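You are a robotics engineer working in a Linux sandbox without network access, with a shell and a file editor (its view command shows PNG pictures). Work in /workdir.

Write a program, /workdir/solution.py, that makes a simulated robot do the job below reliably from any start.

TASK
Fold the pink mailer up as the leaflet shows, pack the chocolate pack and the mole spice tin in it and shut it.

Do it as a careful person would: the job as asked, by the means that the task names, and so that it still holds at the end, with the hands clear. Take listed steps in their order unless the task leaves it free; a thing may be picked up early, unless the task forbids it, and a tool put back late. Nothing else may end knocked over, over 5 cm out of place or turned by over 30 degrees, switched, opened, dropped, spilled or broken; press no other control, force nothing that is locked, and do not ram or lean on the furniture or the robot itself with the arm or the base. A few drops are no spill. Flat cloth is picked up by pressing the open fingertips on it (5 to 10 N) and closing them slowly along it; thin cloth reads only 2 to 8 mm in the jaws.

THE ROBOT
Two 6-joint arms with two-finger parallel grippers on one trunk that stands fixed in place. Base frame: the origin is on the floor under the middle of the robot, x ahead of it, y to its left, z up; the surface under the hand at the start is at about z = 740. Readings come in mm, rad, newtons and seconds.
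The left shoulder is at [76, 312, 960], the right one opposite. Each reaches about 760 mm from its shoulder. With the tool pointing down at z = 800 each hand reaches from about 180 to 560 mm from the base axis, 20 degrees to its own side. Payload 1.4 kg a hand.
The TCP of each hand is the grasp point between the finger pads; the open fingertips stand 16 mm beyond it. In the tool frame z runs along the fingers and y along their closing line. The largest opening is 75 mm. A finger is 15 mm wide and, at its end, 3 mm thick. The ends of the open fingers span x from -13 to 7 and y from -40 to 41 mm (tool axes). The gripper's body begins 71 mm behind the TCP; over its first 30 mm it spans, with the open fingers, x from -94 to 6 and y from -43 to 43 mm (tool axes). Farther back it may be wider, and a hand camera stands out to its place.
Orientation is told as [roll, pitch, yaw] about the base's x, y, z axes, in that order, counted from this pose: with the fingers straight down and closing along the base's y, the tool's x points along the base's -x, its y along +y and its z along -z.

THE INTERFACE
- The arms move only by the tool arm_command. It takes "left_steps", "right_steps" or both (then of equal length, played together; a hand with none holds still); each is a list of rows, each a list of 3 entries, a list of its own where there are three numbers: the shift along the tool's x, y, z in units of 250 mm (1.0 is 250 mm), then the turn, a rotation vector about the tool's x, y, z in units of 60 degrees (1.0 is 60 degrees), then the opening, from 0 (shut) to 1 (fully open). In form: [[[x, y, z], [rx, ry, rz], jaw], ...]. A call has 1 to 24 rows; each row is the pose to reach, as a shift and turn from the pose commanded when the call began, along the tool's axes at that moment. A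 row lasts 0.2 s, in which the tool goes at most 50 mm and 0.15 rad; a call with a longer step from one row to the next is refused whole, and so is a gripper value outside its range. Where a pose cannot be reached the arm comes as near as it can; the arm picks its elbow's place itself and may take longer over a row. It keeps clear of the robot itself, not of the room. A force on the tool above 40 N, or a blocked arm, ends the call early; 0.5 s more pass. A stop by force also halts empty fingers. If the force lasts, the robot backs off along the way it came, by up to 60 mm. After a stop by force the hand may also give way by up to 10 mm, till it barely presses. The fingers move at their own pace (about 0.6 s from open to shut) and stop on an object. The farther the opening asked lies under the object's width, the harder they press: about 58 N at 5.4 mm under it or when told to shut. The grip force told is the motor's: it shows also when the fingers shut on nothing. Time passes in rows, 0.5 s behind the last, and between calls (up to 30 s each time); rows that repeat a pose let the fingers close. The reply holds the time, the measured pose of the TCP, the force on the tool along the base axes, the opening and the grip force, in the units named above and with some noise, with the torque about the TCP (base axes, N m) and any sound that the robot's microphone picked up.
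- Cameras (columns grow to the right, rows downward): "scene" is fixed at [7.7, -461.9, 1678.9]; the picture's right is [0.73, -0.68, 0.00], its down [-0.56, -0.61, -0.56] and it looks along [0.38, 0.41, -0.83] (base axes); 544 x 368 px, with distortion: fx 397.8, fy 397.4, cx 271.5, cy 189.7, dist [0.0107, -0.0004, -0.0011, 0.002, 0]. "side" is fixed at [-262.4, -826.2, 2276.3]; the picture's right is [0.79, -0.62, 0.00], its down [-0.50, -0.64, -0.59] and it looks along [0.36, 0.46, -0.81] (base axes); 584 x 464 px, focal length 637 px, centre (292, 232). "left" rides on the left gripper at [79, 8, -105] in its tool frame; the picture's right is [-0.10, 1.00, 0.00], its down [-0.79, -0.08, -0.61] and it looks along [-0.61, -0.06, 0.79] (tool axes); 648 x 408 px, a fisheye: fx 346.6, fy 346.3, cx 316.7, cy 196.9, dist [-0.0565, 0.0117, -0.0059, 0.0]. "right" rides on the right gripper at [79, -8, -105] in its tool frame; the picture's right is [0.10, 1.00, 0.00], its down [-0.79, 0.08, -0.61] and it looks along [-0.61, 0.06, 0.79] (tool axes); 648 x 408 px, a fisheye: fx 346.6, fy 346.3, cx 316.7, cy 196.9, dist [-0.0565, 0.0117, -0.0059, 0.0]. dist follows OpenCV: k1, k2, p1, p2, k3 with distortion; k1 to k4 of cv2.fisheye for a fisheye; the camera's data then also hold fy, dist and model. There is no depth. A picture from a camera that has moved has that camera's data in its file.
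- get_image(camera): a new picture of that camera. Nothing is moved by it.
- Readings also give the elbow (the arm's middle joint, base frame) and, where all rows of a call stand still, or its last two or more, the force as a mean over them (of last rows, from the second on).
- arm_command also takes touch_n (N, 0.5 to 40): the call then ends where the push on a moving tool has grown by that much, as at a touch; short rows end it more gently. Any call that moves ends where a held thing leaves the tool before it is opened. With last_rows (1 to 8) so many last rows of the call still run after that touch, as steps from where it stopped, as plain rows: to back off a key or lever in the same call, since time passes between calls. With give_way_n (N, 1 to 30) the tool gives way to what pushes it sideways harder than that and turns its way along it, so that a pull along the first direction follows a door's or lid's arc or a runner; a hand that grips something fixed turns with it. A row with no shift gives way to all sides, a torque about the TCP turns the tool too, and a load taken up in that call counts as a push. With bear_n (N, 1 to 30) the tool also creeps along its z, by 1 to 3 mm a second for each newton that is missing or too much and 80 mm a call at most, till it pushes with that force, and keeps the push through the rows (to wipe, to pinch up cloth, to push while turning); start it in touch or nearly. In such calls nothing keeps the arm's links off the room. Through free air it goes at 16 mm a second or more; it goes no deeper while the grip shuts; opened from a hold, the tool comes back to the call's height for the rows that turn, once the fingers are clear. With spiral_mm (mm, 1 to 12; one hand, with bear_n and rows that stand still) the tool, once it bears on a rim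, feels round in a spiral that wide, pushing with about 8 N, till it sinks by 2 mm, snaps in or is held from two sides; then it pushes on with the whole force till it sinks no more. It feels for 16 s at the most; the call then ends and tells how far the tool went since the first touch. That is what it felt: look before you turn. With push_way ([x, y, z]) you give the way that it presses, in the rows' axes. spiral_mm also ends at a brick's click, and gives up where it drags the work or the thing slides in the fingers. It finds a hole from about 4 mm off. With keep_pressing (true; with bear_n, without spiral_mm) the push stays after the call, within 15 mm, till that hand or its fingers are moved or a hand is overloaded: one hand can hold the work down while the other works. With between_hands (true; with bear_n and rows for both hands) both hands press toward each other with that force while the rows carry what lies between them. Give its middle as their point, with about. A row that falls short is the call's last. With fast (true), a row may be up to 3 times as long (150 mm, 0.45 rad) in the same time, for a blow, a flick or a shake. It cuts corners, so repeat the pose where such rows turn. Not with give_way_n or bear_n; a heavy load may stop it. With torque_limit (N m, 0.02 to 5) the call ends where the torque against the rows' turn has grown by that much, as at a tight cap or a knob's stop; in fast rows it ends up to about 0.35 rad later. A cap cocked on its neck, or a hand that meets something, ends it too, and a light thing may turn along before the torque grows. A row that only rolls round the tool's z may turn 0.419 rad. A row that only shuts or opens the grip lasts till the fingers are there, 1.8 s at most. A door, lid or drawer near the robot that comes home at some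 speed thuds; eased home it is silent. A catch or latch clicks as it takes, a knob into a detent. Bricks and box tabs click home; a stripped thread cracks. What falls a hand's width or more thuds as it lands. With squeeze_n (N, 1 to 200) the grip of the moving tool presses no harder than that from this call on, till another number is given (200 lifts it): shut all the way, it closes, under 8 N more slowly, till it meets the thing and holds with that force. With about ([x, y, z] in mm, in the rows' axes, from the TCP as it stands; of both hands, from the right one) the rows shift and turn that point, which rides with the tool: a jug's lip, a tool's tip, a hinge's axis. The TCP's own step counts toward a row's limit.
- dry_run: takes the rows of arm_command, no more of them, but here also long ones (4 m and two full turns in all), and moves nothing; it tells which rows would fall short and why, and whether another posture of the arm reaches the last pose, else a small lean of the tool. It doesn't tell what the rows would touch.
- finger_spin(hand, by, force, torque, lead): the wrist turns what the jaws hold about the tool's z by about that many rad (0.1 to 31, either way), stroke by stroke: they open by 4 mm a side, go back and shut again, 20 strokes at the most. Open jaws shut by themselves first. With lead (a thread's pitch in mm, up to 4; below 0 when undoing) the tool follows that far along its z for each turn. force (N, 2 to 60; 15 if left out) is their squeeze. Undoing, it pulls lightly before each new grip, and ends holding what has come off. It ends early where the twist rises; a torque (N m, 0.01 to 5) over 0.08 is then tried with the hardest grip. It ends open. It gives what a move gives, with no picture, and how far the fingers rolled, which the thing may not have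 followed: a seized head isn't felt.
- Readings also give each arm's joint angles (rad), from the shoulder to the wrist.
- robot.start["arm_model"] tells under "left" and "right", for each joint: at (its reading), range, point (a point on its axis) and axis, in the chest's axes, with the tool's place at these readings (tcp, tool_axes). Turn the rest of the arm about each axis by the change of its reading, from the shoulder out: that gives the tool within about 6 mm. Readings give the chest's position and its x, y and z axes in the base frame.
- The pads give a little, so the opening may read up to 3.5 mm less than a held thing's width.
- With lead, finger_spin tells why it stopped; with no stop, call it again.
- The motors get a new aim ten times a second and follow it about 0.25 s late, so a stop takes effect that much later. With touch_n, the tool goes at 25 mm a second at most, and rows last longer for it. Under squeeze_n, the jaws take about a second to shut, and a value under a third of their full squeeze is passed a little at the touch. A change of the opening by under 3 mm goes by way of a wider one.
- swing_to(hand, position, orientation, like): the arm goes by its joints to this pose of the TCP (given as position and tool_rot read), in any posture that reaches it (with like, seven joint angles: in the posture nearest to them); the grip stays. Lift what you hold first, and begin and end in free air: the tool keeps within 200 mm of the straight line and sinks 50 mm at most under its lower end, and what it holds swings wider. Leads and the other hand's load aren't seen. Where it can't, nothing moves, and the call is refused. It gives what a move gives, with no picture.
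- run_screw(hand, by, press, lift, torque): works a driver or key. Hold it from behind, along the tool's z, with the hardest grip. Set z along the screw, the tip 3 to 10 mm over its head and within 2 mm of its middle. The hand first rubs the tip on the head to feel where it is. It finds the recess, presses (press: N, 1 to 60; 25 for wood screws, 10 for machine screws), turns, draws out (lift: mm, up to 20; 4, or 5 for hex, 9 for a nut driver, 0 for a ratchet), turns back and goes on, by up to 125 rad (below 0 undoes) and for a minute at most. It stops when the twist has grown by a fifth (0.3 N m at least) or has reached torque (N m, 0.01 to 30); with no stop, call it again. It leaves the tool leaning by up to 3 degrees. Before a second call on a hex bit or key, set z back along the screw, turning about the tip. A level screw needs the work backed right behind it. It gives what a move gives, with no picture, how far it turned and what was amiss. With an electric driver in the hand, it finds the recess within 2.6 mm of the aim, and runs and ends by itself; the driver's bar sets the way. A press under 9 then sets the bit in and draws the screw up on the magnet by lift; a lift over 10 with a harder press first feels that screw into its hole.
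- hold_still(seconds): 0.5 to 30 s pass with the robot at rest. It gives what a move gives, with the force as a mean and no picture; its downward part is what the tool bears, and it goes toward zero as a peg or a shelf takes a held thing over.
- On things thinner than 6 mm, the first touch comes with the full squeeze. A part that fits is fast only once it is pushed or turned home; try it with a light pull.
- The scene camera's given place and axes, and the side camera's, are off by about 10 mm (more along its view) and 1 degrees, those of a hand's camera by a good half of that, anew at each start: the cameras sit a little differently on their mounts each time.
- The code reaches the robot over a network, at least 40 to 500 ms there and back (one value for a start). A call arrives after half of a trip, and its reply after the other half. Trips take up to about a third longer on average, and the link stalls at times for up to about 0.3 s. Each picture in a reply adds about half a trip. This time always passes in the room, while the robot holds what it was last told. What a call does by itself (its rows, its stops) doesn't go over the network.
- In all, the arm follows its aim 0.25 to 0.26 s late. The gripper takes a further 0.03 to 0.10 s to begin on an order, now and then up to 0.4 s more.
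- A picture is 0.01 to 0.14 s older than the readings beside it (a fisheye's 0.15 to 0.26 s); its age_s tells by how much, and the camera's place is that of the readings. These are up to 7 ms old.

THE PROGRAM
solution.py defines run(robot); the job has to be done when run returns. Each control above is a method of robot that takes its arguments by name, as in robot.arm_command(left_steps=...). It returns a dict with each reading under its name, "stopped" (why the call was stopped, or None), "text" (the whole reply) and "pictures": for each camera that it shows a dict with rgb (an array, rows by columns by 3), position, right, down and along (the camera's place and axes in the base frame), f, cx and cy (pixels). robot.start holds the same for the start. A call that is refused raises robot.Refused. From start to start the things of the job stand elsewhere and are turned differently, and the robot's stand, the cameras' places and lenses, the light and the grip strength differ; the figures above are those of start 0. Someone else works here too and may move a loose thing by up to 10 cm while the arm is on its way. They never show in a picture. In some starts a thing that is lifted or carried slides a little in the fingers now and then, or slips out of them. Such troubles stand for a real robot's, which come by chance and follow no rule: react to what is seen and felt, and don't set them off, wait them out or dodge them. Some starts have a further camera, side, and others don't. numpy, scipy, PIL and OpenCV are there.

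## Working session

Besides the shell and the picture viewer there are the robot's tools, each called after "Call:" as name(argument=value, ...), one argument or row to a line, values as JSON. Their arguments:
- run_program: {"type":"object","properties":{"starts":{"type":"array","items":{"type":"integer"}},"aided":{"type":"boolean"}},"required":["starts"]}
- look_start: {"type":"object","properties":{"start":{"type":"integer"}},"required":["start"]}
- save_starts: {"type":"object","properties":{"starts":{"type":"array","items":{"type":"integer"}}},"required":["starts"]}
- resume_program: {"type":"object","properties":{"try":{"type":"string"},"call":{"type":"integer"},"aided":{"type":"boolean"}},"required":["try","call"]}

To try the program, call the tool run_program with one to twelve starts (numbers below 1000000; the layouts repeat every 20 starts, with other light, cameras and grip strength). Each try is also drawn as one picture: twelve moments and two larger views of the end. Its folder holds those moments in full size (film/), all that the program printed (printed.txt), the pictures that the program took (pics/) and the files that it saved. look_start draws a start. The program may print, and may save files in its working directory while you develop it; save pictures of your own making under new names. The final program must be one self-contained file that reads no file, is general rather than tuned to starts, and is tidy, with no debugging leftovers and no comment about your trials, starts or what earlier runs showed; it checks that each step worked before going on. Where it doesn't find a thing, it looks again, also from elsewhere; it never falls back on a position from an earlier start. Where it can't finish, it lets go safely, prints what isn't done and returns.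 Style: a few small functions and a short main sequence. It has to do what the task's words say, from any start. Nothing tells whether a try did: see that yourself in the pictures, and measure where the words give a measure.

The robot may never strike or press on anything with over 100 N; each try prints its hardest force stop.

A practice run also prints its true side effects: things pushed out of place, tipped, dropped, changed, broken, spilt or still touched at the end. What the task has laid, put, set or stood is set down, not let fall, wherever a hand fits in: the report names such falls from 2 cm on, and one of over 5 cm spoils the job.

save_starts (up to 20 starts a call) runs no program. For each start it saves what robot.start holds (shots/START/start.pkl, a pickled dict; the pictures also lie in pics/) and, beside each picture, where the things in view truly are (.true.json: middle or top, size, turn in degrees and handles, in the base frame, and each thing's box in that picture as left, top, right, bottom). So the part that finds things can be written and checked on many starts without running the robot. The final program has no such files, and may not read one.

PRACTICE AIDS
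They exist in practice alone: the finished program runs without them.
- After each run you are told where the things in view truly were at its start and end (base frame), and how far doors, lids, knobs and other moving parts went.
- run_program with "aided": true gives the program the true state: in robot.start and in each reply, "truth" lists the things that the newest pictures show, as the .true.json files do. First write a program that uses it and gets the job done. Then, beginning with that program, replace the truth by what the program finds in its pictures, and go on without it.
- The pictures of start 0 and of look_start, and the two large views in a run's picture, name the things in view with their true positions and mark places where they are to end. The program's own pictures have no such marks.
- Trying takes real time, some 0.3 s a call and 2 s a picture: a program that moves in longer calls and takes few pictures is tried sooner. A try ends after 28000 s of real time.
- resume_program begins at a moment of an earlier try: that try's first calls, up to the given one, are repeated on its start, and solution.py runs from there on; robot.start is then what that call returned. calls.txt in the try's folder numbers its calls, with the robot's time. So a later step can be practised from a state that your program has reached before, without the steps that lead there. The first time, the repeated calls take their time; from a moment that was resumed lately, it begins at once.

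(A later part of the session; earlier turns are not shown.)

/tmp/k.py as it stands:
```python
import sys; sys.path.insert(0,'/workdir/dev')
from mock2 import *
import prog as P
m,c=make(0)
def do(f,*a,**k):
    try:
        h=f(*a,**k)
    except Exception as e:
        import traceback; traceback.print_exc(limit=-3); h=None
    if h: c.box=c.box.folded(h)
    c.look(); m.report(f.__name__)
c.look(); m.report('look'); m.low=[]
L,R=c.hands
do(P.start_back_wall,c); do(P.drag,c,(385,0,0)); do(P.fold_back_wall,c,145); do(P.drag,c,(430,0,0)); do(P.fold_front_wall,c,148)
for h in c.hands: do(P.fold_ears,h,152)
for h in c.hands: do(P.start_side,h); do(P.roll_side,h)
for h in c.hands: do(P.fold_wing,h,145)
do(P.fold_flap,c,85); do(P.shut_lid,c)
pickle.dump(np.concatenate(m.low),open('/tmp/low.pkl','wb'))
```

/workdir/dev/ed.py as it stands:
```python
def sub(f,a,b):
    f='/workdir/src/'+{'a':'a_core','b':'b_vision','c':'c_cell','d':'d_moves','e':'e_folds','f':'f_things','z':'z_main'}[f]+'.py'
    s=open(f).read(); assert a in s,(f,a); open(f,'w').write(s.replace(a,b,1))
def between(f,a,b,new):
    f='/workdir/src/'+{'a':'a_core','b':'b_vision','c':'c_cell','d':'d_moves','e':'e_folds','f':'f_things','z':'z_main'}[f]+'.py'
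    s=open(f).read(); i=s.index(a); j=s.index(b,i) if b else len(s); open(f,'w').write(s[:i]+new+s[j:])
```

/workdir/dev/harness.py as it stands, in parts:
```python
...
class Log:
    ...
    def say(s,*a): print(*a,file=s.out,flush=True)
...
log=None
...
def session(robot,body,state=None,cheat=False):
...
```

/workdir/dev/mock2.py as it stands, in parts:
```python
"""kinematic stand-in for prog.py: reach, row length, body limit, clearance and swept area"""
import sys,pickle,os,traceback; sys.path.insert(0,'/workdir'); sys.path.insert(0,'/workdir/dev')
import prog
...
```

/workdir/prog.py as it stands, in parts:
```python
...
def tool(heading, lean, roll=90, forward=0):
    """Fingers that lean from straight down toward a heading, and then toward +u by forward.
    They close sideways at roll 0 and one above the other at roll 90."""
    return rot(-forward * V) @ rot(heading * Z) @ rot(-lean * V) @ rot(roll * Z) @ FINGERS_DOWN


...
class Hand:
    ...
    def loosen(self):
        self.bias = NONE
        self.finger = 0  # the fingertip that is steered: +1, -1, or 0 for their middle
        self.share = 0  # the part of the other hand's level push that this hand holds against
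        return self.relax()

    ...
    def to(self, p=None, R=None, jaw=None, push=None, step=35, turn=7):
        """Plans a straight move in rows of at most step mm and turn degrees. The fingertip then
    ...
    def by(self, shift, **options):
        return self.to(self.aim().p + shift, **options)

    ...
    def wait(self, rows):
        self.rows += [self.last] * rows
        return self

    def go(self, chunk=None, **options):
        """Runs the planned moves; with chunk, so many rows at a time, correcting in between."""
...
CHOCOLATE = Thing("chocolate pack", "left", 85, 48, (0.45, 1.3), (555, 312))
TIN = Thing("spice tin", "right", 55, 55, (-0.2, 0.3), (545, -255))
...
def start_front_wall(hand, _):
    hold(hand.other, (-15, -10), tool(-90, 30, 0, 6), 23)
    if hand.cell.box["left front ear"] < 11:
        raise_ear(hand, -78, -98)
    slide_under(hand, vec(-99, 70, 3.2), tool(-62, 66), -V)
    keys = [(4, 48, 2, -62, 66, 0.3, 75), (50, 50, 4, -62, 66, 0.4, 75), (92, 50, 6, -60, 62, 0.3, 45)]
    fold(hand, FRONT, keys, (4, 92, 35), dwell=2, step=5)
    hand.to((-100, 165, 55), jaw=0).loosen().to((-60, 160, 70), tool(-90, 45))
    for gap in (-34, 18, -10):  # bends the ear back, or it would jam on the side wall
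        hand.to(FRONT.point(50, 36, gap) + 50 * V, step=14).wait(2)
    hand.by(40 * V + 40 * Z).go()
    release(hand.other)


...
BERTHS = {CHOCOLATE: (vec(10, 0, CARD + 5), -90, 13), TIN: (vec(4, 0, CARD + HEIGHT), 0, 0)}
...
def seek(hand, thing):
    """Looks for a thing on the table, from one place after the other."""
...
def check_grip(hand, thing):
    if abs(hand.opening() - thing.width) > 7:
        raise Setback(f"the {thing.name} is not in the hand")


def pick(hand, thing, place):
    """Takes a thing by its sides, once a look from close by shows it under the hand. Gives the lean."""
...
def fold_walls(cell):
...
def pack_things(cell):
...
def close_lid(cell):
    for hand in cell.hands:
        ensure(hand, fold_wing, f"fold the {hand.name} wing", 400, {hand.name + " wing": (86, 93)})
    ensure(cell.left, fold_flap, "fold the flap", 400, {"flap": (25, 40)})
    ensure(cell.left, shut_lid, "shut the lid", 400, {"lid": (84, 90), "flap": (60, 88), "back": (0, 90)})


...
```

```bash
cd /workdir && for f in runs/081_*/out.txt runs/076_*/out.txt; do echo -n "${f:14:3} "; grep "start_front_wall>fold" $f | tail -4 | sed -E 's/.*: l (\S+) e (\S+) r([0-9]+) F (\S+) j([0-9.]+).*/e\2 F\4 j\5 |/' | tr '\n' ' '; echo; done; awk '/MARK lift the front/,/SETBACK/' runs/081_start206/out.txt | head -16 | cut -c1-150
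```

```text
206 e0,2,-4 F-8,10,-1 j56 | e8,4,-8 F-17,14,8 j46 | e6,5,-8 F-20,21,16 j45 | e-7,6,-27 F-8,18,21 j44 | 
210 e0,1,-4 F-9,5,-3 j56 | e4,3,-4 F-10,10,2 j45 | e4,2,-2 F-8,6,1 j45 | e-1,-1,-1 F0,1,3 j46 | 
213 e0,1,-5 F-9,8,-3 j56 | e6,4,-7 F-16,15,7 j45 | e5,3,-6 F-14,14,7 j45 | e1,0,-0 F0,0,-3 j45 | 
215 e1,0,-2 F-8,7,-3 j56 | e4,2,-3 F-13,10,7 j45 | e3,1,-3 F-14,10,7 j45 | e0,-1,1 F0,1,3 j45 | 
401 e0,0,-4 F-12,9,3 j56 | e5,2,-3 F-13,8,5 j45 | e5,3,-3 F-12,9,3 j45 | e-1,-1,-0 F0,1,3 j45 | 
409 e0,1,-5 F-9,8,-2 j55 | e7,4,-8 F-15,13,6 j45 | e6,4,-8 F-16,20,10 j45 | e1,-1,-1 F1,0,2 j44 | 
411 e1,1,-5 F-9,7,-1 j55 | e7,4,-8 F-18,18,10 j45 | e6,4,-7 F-18,19,12 j45 | e2,0,-0 F0,2,3 j45 | 
412 e0,1,-4 F-9,6,-1 j56 | e6,2,-5 F-15,9,5 j46 | e6,3,-5 F-13,15,10 j45 | e0,-2,2 F0,1,2 j45 | 
414 e-1,0,-2 F-6,6,-3 j55 | e3,1,-2 F-12,7,4 j44 | e3,1,-2 F-7,6,6 j44 | e0,0,-1 F1,2,3 j45 | 
416 e-1,1,-5 F-9,5,-1 j55 | e5,3,-5 F-12,9,8 j44 | e5,3,-4 F-8,8,5 j44 | e0,-1,1 F2,1,4 j44 | 
417 e0,1,-5 F-10,9,-2 j56 | e7,4,-8 F-19,15,12 j46 | e6,4,-8 F-19,19,12 j46 | e0,0,-1 F0,1,3 j45 | 
418 e1,1,-4 F-9,5,-1 j56 | e7,3,-6 F-15,14,11 j45 | e7,4,-6 F-16,15,11 j45 | e2,1,-0 F0,1,3 j45 | 
100 e1,2,-5 F-10,9,-0 j55 | e8,3,-6 F-18,14,9 j45 | e7,4,-5 F-18,12,13 j44 | e0,0,-1 F-1,0,2 j45 | 
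101 e-1,2,-6 F-10,5,1 j56 | e6,4,-8 F-15,10,8 j46 | e6,4,-8 F-17,15,11 j46 | e0,0,-1 F-1,0,0 j45 | 
107 e1,1,-4 F-9,8,-2 j56 | e7,4,-7 F-18,15,8 j45 | e7,4,-7 F-16,20,10 j45 | e1,0,0 F1,1,2 j45 | 
109 e1,-1,-1 F-8,6,-5 j56 | e4,1,-2 F-14,11,5 j44 | e4,1,-2 F-12,11,9 j44 | e0,0,0 F1,0,1 j45 | 
111 e1,2,-5 F-9,6,-2 j56 | e7,3,-6 F-14,11,6 j45 | e6,3,-5 F-11,13,10 j45 | e1,-1,0 F0,0,4 j45 | 
112 e0,2,-5 F-10,6,-1 j55 | e7,5,-8 F-18,13,10 j46 | e7,5,-8 F-16,16,11 j46 | e1,0,-0 F1,1,3 j45 | 
113 e0,1,-4 F-12,9,3 j56 | e5,2,-5 F-12,9,6 j45 | e5,4,-3 F-10,8,5 j45 | e1,0,0 F1,1,2 j45 | 
114 e1,0,-1 F-8,5,-3 j56 | e4,0,-2 F-11,7,2 j45 | e4,1,-2 F-9,9,3 j45 | e0,1,1 F1,0,2 j45 | 
115 e-1,2,-6 F-7,5,-2 j55 | e7,3,-7 F-15,10,9 j46 | e6,3,-7 F-19,17,12 j46 | e1,-1,0 F1,1,1 j45 | 
116 e0,1,-3 F-4,8,-3 j55 | e5,2,-2 F-14,9,9 j45 | e4,1,-2 F-13,8,6 j44 | e1,0,-1 F0,2,3 j45 | 
117 e1,1,-5 F-7,3,-5 j56 | e7,3,-7 F-18,13,7 j45 | e7,4,-7 F-14,18,9 j46 | e1,0,1 F0,2,3 j45 | 
118 e1,0,-2 F-9,8,-2 j56 | e3,1,-2 F-11,7,3 j45 | e3,1,-2 F-12,9,6 j45 | e0,0,1 F0,1,3 j45 | 
MARK lift the front wall call=192 t=424 real=463 cpu=15
193 start_front_wall>hold: r -17.4,-8.5,2.1 e 2,-1,1 r0 F 0,0,13 j0 BW=84 box=0,1,-0
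194 start_front_wall>hold: r -19.2,-8.5,-0.5 e 4,-1,4 r1 F -3,3,27 j0 b 0,0,-0 
195 scoop>settle: l -78.6,141.0,9.3 e 1,-2,0 r1 F -1,0,2 j75 
196 scoop>settle: l -78.9,139.8,8.8 e 1,-3,1 r1 F 0,0,1 j75 b 0,-2,0 
197 raise_ear>scoop: l -78.6,137.9,1.4 e 1,-1,-6 r1 F 2,4,10 j75 b 0,-2,0 
198 raise_ear>scoop: l -79.0,131.7,2.3 e 1,-7,-1 r1 F 4,11,4 j75 b 0,-2,0 
199 raise_ear>scoop: l -78.7,124.8,26.5 e 1,-13,8 r4 F 4,11,2 j75 b 0,-2,0 FW=0 LFE=31
200 start_front_wall>raise_ear: l -78.2,139.1,30.1 e 0,-1,2 r1 F -2,-1,1 j75 b 0,-2,0 LFE=10
201 start_front_wall>slide_under: l -98.5,72.4,-0.3 e 0,-4,3 r1 F -1,8,5 j75 b 0,-2,0 FW=10 LFE=19
202 start_front_wall>fold: l -95.7,73.4,8.1 e -3,-5,7 r3 F -2,1,-10 j75 b 0,-2,0 FW=20 LFE=25
203 start_front_wall>fold: l -88.5,74.0,20.8 e -6,-6,5 r3 F -2,1,-10 j75 b 0,-2,0 FW=42 LFE=26
204 start_front_wall>fold: l -82.8,73.2,34.0 e -5,-5,2 r2 F -3,3,-9 j75 b 0,-2,0 FW=62 LFE=23
205 start_front_wall>fold: l -72.2,68.5,47.0 e -6,0,-3 r2 F -8,8,-3 j65 b 0,-2,0 FW=82 LFE=18
206 start_front_wall>fold: l -67.5,66.5,53.4 e 0,2,-4 r2 F -8,10,-1 j56 b 0,-2,0 FW=88 LFE=16
207 start_front_wall>fold: l -63.8,64.0,59.6 e 8,4,-8 r4 F -17,14,8 j46 g2 b 0,-2,0 FW=92 LFE=12
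```

```bash
cd /workdir && cat > /tmp/e4.py <<'EOF'
import sys; sys.path.insert(0,'/workdir/dev')
from ed import *
sub('e','(50, 50, 4, -62, 66, 0.4, 75), (92, 50, 6, -60, 62, 0.3, 45)]','(50, 50, 4, -62, 66, 0.4, 50), (90, 50, 6, -60, 62, 0.3, 24)]')
sub('e','keys, (4, 92, 35)','keys, (4, 90, 35)')
sub('e','hand.to((-100, 165, 55), jaw=0).loosen().to((-60, 160, 70), tool(-90, 45))','hand.to((-100, 165, 55)).loosen().to((-60, 160, 70), tool(-90, 45), 0)')
EOF
python3 /tmp/e4.py; ./build.sh; python3 dev/k.py start_front_wall; sed -n 1,200p dev/mock2.py | grep -n "other" | cut -c1-220
cat > solution.py <<'EOF'
import sys; sys.path.insert(0,'/workdir/dev')
from harness import *
import prog as P, harness as H
def body(c): P.fold_walls(c)
def run(robot): session(robot,body,'081_start206/192')
EOF
```

```text
== start_front_wall l t=52 calls=21
   fold_walls>start_front_wall>hold rj5/flap:1
   fold_walls>start_front_wall>raise_ear lfing+/left inner:2
   fold_walls>start_front_wall>release rj5/flap:1
63:                other=cloud(T[h.other][0])
71:                    if dist(b,other)<15: s.flag(w,f'{n}{k}/other',dist(b,other))
```

Call:
resume_program(
  try="081_start206",
  call=192,
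  aided=true,
)

```text
start 206: the program ran to its end; ended at 531 s after 43 calls; force stops 1, the hardest at 40 N; side effects: none; picture: runs/083_start206/film.png
truly, at the start (base frame, mm): pink mailer middle [286.0, 159.0, 741.0], turned -81.0 degrees; chocolate pack middle [521.0, 312.0, 750.0], turned -81.0 degrees; pink mailer inside top [290.0, 159.0, 743.0], turned -81.0 degrees; mole spice tin middle [430.0, -193.0, 750.0], turned 107.0 degrees; pink mailer left back ear middle [350.0, 278.0, 741.0], turned to 0.0 degrees (shut 90.0, open 0.0); pink mailer left lid wing middle [433.0, 283.0, 742.0], turned to 0.0 degrees (shut 90.0, open 0.0); pink mailer back wall middle [368.0, 172.0, 741.0], turned to -0.0 degrees (shut 90.0, open 0.0); pink mailer left outer wall middle [268.0, 277.0, 742.0], turned to 0.0 degrees (shut 90.0, open 0.0); pink mailer left wall top middle [262.0, 312.0, 742.0], turned to -0.0 degrees (shut 90.0, open 0.0); pink mailer lid middle [449.0, 184.0, 741.0], turned to -0.0 degrees (shut 90.0, open 0.0); pink mailer left inner wall middle [257.0, 345.0, 742.0], turned to 0.0 degrees (shut 90.0, open 0.0); pink mailer tuck flap middle [525.0, 196.0, 741.0], turned to -0.0 degrees (shut 90.0, open 0.0); pink mailer left front ear middle [189.0, 252.0, 741.0], turned to -0.0 degrees (shut 90.0, open 0.0); pink mailer right lid wing middle [464.0, 85.0, 741.0], turned to 0.0 degrees (shut 90.0, open 0.0); pink mailer right back ear middle [383.0, 65.0, 741.0], turned to 0.0 degrees (shut 90.0, open 0.0); pink mailer front wall middle [204.0, 146.0, 741.0], turned to 0.0 degrees (shut 90.0, open 0.0)
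truly, at the end (base frame, mm): pink mailer middle [420.0, -7.0, 741.0], turned -93.0 degrees; chocolate pack middle [552.0, 297.0, 750.0], turned -1.0 degrees; pink mailer inside top [424.0, -8.0, 743.0], turned -93.0 degrees; mole spice tin middle [536.0, -260.0, 750.0], turned 91.0 degrees; pink mailer left front ear middle [369.0, 103.0, 771.0], turned to -9.4 degrees (shut 90.0, open 0.0); pink mailer right front ear middle [356.0, -111.0, 771.0], turned to -11.6 degrees (shut 90.0, open 0.0); pink mailer left lid wing middle [495.0, 88.0, 853.0], turned to 11.2 degrees (shut 90.0, open 0.0); pink mailer right lid wing middle [488.0, -112.0, 852.0], turned to 0.0 degrees (shut 90.0, open 0.0); pink mailer right wall top middle [411.0, -162.0, 742.0], turned to 0.3 degrees (shut 90.0, open 0.0); pink mailer left wall top middle [428.0, 147.0, 742.0], turned to 0.8 degrees (shut 90.0, open 0.0); pink mailer right outer wall middle [413.0, -127.0, 742.0], turned to 0.0 degrees (shut 90.0, open 0.0); pink mailer left outer wall middle [426.0, 112.0, 742.0], turned to 0.0 degrees (shut 90.0, open 0.0); pink mailer right inner wall middle [409.0, -196.0, 742.0], turned to -0.0 degrees (shut 90.0, open 0.0); pink mailer left inner wall middle [430.0, 181.0, 742.0], turned to -0.1 degrees (shut 90.0, open 0.0); pink mailer right back ear middle [475.0, -118.0, 770.0], turned to -10.9 degrees (shut 90.0, open 0.0); pink mailer left back ear middle [486.0, 96.0, 770.0], turned to -8.3 degrees (shut 90.0, open 0.0)
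truly, parts that move: pink mailer left back ear turns from 90 (shut) to 0 (open) degrees: 0 at the start, -25.1 to 30.2 on the way, -8.3 at the end; pink mailer left lid wing turns from 90 (shut) to 0 (open) degrees: 0 at the start, -9.2 to 23.9 on the way, 11.2 at the end; pink mailer back wall turns from 90 (shut) to 0 (open) degrees: -0 at the start, -0 to 145.5 on the way, 78.4 at the end; pink mailer left outer wall turns from 90 (shut) to 0 (open) degrees: 0 at the start, -1 to 0.3 on the way, 0 at the end; pink mailer left wall top turns from 90 (shut) to 0 (open) degrees: -0 at the start, -0 to 1 on the way, 0.8 at the end; pink mailer lid turns from 90 (shut) to 0 (open) degrees: -0 at the start, -10 to 7.5 on the way, 0.2 at the end; pink mailer left inner wall turns from 90 (shut) to 0 (open) degrees: 0 at the start, -0.1 to 0 on the way, -0.1 at the end; pink mailer tuck flap turns from 90 (shut) to 0 (open) degrees: -0 at the start, -0.1 to -0 on the way, -0.1 at the end
```

```bash
cd /workdir && d=$(ls -d runs/*/ | tail -1); echo $d; cat $d/out.txt | grep -v "scoop\|rest:" | cut -c1-150
```

```text
runs/083_start206/
MARK lift the front wall call=192 t=425 real=0 cpu=0
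193 start_front_wall>hold: r -17.4,-8.3,1.8 e 2,-2,2 r0 F -1,0,14 j0 FW=1 BW=84 lid=1 LBE=-8 LLW=11 LWT=1 RFE=1 RBE=-11 box=0,1,-0 choc=552,297,750 ti
194 start_front_wall>hold: r -19.8,-8.7,-0.1 e 5,-1,4 r1 F -3,4,27 j0 b 0,0,0 
200 start_front_wall>raise_ear: l -77.9,139.8,29.9 e 0,-2,2 r1 F -3,-2,1 j75 b 0,-2,0 LFE=10
201 start_front_wall>slide_under: l -98.5,72.1,-0.3 e -1,-4,3 r1 F -1,8,5 j75 b 0,-2,0 FW=10 LFE=19
202 start_front_wall>fold: l -95.3,74.4,7.8 e -3,-6,6 r2 F 1,-1,-12 j68 g3 b 0,-2,0 FW=19 LFE=25
203 start_front_wall>fold: l -89.9,73.5,19.5 e -5,-5,6 r3 F -4,2,-9 j60 g3 b 0,-2,0 FW=38 LFE=26
204 start_front_wall>fold: l -83.3,72.6,28.4 e -5,-4,7 r3 F -3,4,-7 j52 g3 b 0,-2,0 FW=56 LFE=25
205 start_front_wall>fold: l -71.7,68.3,51.1 e -8,0,-8 r3 F -3,1,-8 j43 b 0,-2,0 FW=83 BW=83 LFE=18
206 start_front_wall>fold: l -62.8,65.7,55.4 e -6,2,-7 r3 F -5,3,-3 j33 b 0,-2,0 FW=93 LFE=15
207 start_front_wall>fold: l -62.0,66.3,55.9 e 5,2,-4 r2 F -12,7,7 j24 b 0,-2,0 box=1,1,-0
208 start_front_wall>fold: l -62.3,65.9,55.4 e 5,2,-4 r2 F -7,9,7 j24 b 0,-2,0 
 dwell 
210 start_front_wall>fold: l -94.9,68.1,27.6 e 1,0,-1 r0 F 0,1,5 j24 b 0,-2,0 FW=53 LFE=19
212 attempt>start_front_wall: l -70.9,160.0,73.0 e 4,0,2 r0 F 2,0,-2 j0 FW=41 LFE=3
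213 start_front_wall>release: r -16.2,-11.0,76.7 e 1,1,3 r1 F 0,0,-1 j0 
  SEE q=0.84 cpu=1.0 at 429.0,0.6,-1.7 err -0.1,-0.1,-0.0 FW=40 BW=83 lid=3(+2) LFE=3 LBE=-9 LLW=11 RBE=-11 RLW=2(+2)
MARK fold the front wall up call=216 t=482 real=58 cpu=1
  EXTRA ['the right forearm leant on something, up to 4 N']
217 fold_front_wall>hold: r 18.2,-8.4,1.7 e 1,-2,2 r1 F -1,5,17 j0 BW=79 lid=0 box=0,0,0
218 fold_front_wall>hold: r 17.7,-7.9,0.5 e 1,-2,4 r1 F -1,5,24 j0 b 0,0,1 
219 fold_front_wall>swing_front_wall: l -113.8,71.6,6.1 e 2,-2,0 r0 F -1,2,3 j0 
220 swing_front_wall>fold: l -100.1,70.2,22.8 e -3,0,-1 r1 F 0,0,-3 j0 FW=46
221 swing_front_wall>fold: l -80.7,71.7,40.0 e -10,-2,-4 r2 F -2,-1,-3 j0 FW=67 BW=78
222 swing_front_wall>fold: l -66.4,74.5,50.3 e -9,-4,-3 r3 F 0,-2,-2 j0 FW=80
223 swing_front_wall>fold: l -51.3,75.4,53.3 e -7,-5,-1 r3 F -3,1,3 j0 FW=96 box=0,1,0
224 swing_front_wall>fold: l -40.1,72.5,47.6 e -1,-3,4 r1 F -5,0,3 j0 FW=110
225 swing_front_wall>fold: l -29.3,72.0,39.2 e 4,-2,5 r1 F -2,0,5 j0 FW=127 LFE=1
226 swing_front_wall>fold: l -21.9,68.6,30.9 e 9,1,3 r2 F -4,3,7 j0 FW=139 LFE=-7 RFE=-7
227 swing_front_wall>fold: l -18.7,67.9,27.1 e 9,2,2 r3 F -9,5,9 j0 FW=144 LFE=-21 RFE=-20
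228 swing_front_wall>fold: l -17.5,68.8,26.6 e 8,1,2 r2 F -5,4,8 j0 FW=145 LFE=-24 RFE=-24
 dwell FW=146 LFE=-26 RFE=-26
230 swing_front_wall>fold: l -66.0,69.7,50.0 e 1,0,1 r1 F 3,-1,-2 j0 FW=86 LFE=-9 RFE=-12
231 fold_front_wall>swing_front_wall: l -49.3,181.8,98.5 e -1,-2,2 r0 F 1,0,-3 j0 
232 fold_front_wall>release: r 16.9,-10.6,79.4 e 2,1,1 r0 F 3,-1,-2 j0 box=1,2,0
  SEE q=0.90 cpu=0.9 at 429.5,1.3,-2.0 err -0.6,-1.4,-0.3 FW=86 BW=78 LFE=-10 LBE=-8 LLW=10 RFE=-12 RBE=-10
FIN t=530 real=104 cpu=3 clock=07:14:48
```

```bash
cd /workdir; cat > dev/slips.py <<'EOF'
import sys; sys.path.insert(0,'/workdir/dev')
from harness import *
import prog as P, harness as H
def inject(drops):
    real=P.pack
    def pack(hand,thing):
        if not drops[thing]: return real(hand,thing)
        at=drops[thing].pop(0); p,heading,tilt=BERTHS[thing]
        lean=P.pick(hand,thing,P.seek(hand,thing))
        hand.loosen().by(25*Z,step=10).to((-5,215,35),tool(heading,lean,0,tilt),step=25).go()
        if at[2]>90: hand.to((-5,170,95),step=20)
        hand.to(at,step=20).go(); hand.to(jaw=75).wait(2).go(squeeze_n=200); H.log.say('DROPPED',at)
        hand.to((*p[:2],95),step=25).to(jaw=0).wait(2).go(); P.check_grip(hand,thing)
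    P.pack=pack
def body(c): P.pack_things(c); P.close_lid(c)
EOF
cat > solution.py <<'EOF'
import sys; sys.path.insert(0,'/workdir/dev')
from slips import *
inject({CHOCOLATE:[(-5,185,75),(0,140,95),(8,15,95)],TIN:[(-5,170,95),(0,105,95),(2,45,95)]})
def run(robot): session(robot,body,'081_start210/379')
EOF
```

```text
(no output)
```

Call:
resume_program(
  try="081_start210",
  call=379,
  aided=true,
)

```text
start 210: the program ran to its end; ended at 1153 s after 283 calls; force stops 0; side effects: gift chocolate was dropped, not set down; gift mole was dropped, not set down; chocolate pack was let fall 8 cm into its place; mole spice tin was let fall 6 cm into its place; picture: runs/084_start210/film.png
truly, at the start (base frame, mm): pink mailer middle [401.0, 97.0, 741.0], turned -104.0 degrees; chocolate pack middle [565.0, 362.0, 750.0], turned 110.0 degrees; pink mailer inside top [405.0, 96.0, 743.0], turned -104.0 degrees; mole spice tin middle [466.0, -138.0, 750.0], turned -64.0 degrees; pink mailer left inner wall middle [447.0, 280.0, 741.0], turned to -0.0 degrees (shut 90.0, open 0.0); pink mailer left wall top middle [439.0, 247.0, 741.0], turned to -0.0 degrees (shut 90.0, open 0.0); pink mailer left front ear middle [348.0, 221.0, 741.0], turned to -0.0 degrees (shut 90.0, open 0.0); pink mailer left outer wall middle [430.0, 213.0, 741.0], turned to -0.0 degrees (shut 90.0, open 0.0); pink mailer left back ear middle [506.0, 181.0, 741.0], turned to 0.0 degrees (shut 90.0, open 0.0); pink mailer front wall middle [321.0, 117.0, 741.0], turned to 0.0 degrees (shut 90.0, open 0.0); pink mailer back wall middle [482.0, 76.0, 741.0], turned to -0.0 degrees (shut 90.0, open 0.0); pink mailer left lid wing middle [585.0, 154.0, 741.0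], turned to 0.0 degrees (shut 90.0, open 0.0); pink mailer right front ear middle [296.0, 12.0, 741.0], turned to -0.0 degrees (shut 90.0, open 0.0); pink mailer lid middle [561.0, 57.0, 741.0], turned to -0.0 degrees (shut 90.0, open 0.0); pink mailer right inner wall middle [355.0, -87.0, 741.0], turned to -0.0 degrees (shut 90.0, open 0.0); pink mailer right outer wall middle [372.0, -20.0, 741.0], turned to -0.0 degrees (shut 90.0, open 0.0)
truly, at the end (base frame, mm): pink mailer middle [399.0, 5.0, 741.0], turned -89.0 degrees; chocolate pack middle [403.0, 22.0, 753.0], turned 90.0 degrees; pink mailer inside top [403.0, 5.0, 743.0], turned -89.0 degrees; mole spice tin middle [395.0, -44.0, 763.0], turned 119.0 degrees; pink mailer right wall top middle [400.0, -80.0, 804.0], turned to 93.9 degrees (shut 90.0, open 0.0); pink mailer left wall top middle [398.0, 90.0, 804.0], turned to 93.0 degrees (shut 90.0, open 0.0); pink mailer right lid wing middle [396.0, -73.0, 793.0], turned to 88.9 degrees (shut 90.0, open 0.0); pink mailer left lid wing middle [394.0, 82.0, 793.0], turned to 89.6 degrees (shut 90.0, open 0.0); pink mailer right front ear middle [368.0, -80.0, 773.0], turned to 89.4 degrees (shut 90.0, open 0.0); pink mailer left front ear middle [366.0, 90.0, 773.0], turned to 89.4 degrees (shut 90.0, open 0.0); pink mailer right outer wall middle [400.0, -84.0, 773.0], turned to 89.6 degrees (shut 90.0, open 0.0); pink mailer left outer wall middle [398.0, 93.0, 773.0], turned to 89.6 degrees (shut 90.0, open 0.0); pink mailer right inner wall middle [400.0, -76.0, 773.0], turned to 85.4 degrees (shut 90.0, open 0.0); pink mailer left inner wall middle [398.0, 86.0, 773.0], turned to 86.4 degrees (shut 90.0, open 0.0); pink mailer right back ear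 middle [428.0, -80.0, 771.0], turned to 89.6 degrees (shut 90.0, open 0.0); pink mailer left back ear middle [426.0, 90.0, 771.0], turned to 89.5 degrees (shut 90.0, open 0.0)
truly, parts that move: pink mailer left inner wall turns from 90 (shut) to 0 (open) degrees: -0 at the start, -0.1 to 110.8 on the way, 86.4 at the end; pink mailer left wall top turns from 90 (shut) to 0 (open) degrees: -0 at the start, -0 to 96.2 on the way, 93 at the end; pink mailer left front ear turns from 90 (shut) to 0 (open) degrees: -0 at the start, -27.9 to 155.2 on the way, 89.4 at the end; pink mailer left outer wall turns from 90 (shut) to 0 (open) degrees: -0 at the start, -1.9 to 90.5 on the way, 89.6 at the end; pink mailer left back ear turns from 90 (shut) to 0 (open) degrees: 0 at the start, -24.4 to 156.5 on the way, 89.5 at the end; pink mailer front wall turns from 90 (shut) to 0 (open) degrees: 0 at the start, 0 to 146.9 on the way, 85.5 at the end; pink mailer back wall turns from 90 (shut) to 0 (open) degrees: -0 at the start, -0 to 145.2 on the way, 91.2 at the end; pink mailer left lid wing turns from 90 (shut) to 0 (open) degrees: 0 at the start, -7 to 154.2 on the way, 89.6 at the end
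```

```bash
cd /workdir && d=$(ls -d runs/*/ | tail -1); echo $d; cat $d/out.txt | grep "MARK\|DROP\|SETB\|EXTRA\|FIND\|INTRAY\|END\|FIN\|SEE" | cut -c1-130 | sed 's/ real=.*//; s/ FW=.*//'
```

```text
runs/084_start210/
MARK pack call=379 t=663
  FIND chocolate pack 572,358,109 true 576,355,750,110,0
  FIND chocolate pack 575,358,110 true 576,355,750,110,0
DROPPED (-5, 185, 75)
SETBACK the chocolate pack is not in the hand ['<lambda>', 'check_grip']
  SEE q=0.70 cpu=0.3 at 400.5,1.3,0.0 err 2.0,0.5,0.2
  INTRAY chocolate pack False
MARK park call=398 t=698
  FIND chocolate pack 392,185,90 true 393,186,750,91,0
  FIND chocolate pack 556,308,179 true 559,308,750,-180,0
  SEE q=0.73 cpu=0.4 at 376.9,-61.4,-10.0 err 2.6,-0.6,0.1
MARK drag call=417 t=728
  SEE q=0.71 cpu=0.3 at 403.9,2.1,-0.7 err 2.4,1.4,0.5
MARK pack call=424 t=738
  FIND chocolate pack 556,310,179 true 559,308,750,-180,0
  FIND chocolate pack 556,311,180 true 559,308,750,-180,0
DROPPED (0, 140, 95)
SETBACK the chocolate pack is not in the hand ['<lambda>', 'check_grip']
  SEE q=0.69 cpu=0.4 at 403.3,1.8,-0.9 err 1.7,1.1,0.2
  INTRAY chocolate pack False
MARK park call=442 t=771
  FIND chocolate pack 405,136,89 true 404,143,750,90,0
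  FIND chocolate pack 549,309,179 true 552,309,750,-180,0
  SEE q=0.70 cpu=0.4 at 420.4,12.6,-13.6 err 0.6,-0.7,0.5
MARK drag call=460 t=800
  SEE q=0.69 cpu=0.3 at 404.1,-0.6,0.5 err 1.6,0.7,0.6
MARK pack call=467 t=810
  FIND chocolate pack 549,311,180 true 552,309,750,-180,0
  FIND chocolate pack 550,311,179 true 552,309,750,-180,0
DROPPED (8, 15, 95)
SETBACK the chocolate pack is not in the hand ['<lambda>', 'check_grip']
  SEE q=0.68 cpu=0.3 at 407.7,-1.0,-1.3 err 1.2,0.4,0.9
  INTRAY chocolate pack True
MARK pack call=486 t=844
  FIND spice tin 547,-258,137 true 544,-258,750,-85,0
  FIND spice tin 546,-256,153 true 544,-258,750,-85,0
  EXTRA ['heard: thud']
DROPPED (-5, 170, 95)
SETBACK the spice tin is not in the hand ['<lambda>', 'check_grip']
  SEE q=0.68 cpu=0.3 at 407.4,-1.8,-1.3 err 0.9,-0.4,0.9
  INTRAY spice tin False
MARK park call=504 t=875
  FIND spice tin 394,-172,112 true 393,-172,750,-91,0
  FIND spice tin 548,-255,143 true 543,-255,750,-68,0
  SEE q=0.71 cpu=0.3 at 408.5,-0.2,-0.9 err 2.0,0.2,0.3
MARK pack call=522 t=901
  FIND spice tin 546,-255,124 true 543,-255,750,-68,0
  FIND spice tin 545,-253,153 true 543,-255,750,-68,0
DROPPED (0, 105, 95)
SETBACK the spice tin is not in the hand ['<lambda>', 'check_grip']
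  SEE q=0.70 cpu=0.3 at 407.4,-0.3,-0.8 err 0.9,0.1,0.3
  INTRAY spice tin False
MARK park call=540 t=933
  FIND spice tin 406,-149,17 true 405,-150,750,74,180
  FIND spice tin 547,-256,133 true 544,-256,750,121,180
  SEE q=0.70 cpu=0.3 at 410.6,-2.0,1.1 err 1.1,-1.6,0.3
MARK drag call=558 t=960
  SEE q=0.71 cpu=0.3 at 401.8,1.4,-0.0 err -7.7,1.9,-0.9
MARK pack call=565 t=969
  FIND spice tin 547,-256,155 true 544,-256,750,121,180
  FIND spice tin 547,-254,154 true 544,-256,750,121,180
DROPPED (2, 45, 95)
SETBACK the spice tin is not in the hand ['<lambda>', 'check_grip']
  SEE q=0.70 cpu=0.3 at 400.7,1.6,-0.1 err 1.1,-0.1,0.1
  INTRAY spice tin True
MARK fold the left wing call=584 t=1002
  SEE q=0.72 cpu=0.6 at 408.4,-1.7,0.4 err 1.9,-0.3,0.5
MARK fold the right wing call=603 t=1037
  SEE q=0.73 cpu=0.6 at 414.2,2.6,0.4 err 1.7,0.1,0.5
MARK drag call=622 t=1072
  SEE q=0.70 cpu=0.4 at 402.8,0.2,-0.1 err 2.2,0.5,0.0
MARK fold the flap call=629 t=1082
  SEE q=0.71 cpu=0.5 at 403.4,0.6,-0.1 err 1.9,-0.1,0.1
MARK shut the lid call=644 t=1114
  SEE q=0.65 cpu=0.8 at 404.0,2.1,-0.0 err 1.5,0.4,0.1
FIN t=1153
```

```bash
cd /workdir && ls && wc -l src/*.py && cat build.sh
```

```text
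__pycache__
build.sh
dev
last.sh
lg.sh
mont.py
pics
prog.py
runs
shots
solution.py
src
start0
sum.sh
  351 src/a_core.py
  338 src/b_vision.py
  235 src/c_cell.py
  123 src/d_moves.py
  240 src/e_folds.py
  117 src/f_things.py
  126 src/z_main.py
 1530 total
#!/bin/bash
cd /workdir; cat src/[a-z]_*.py > prog.py
```

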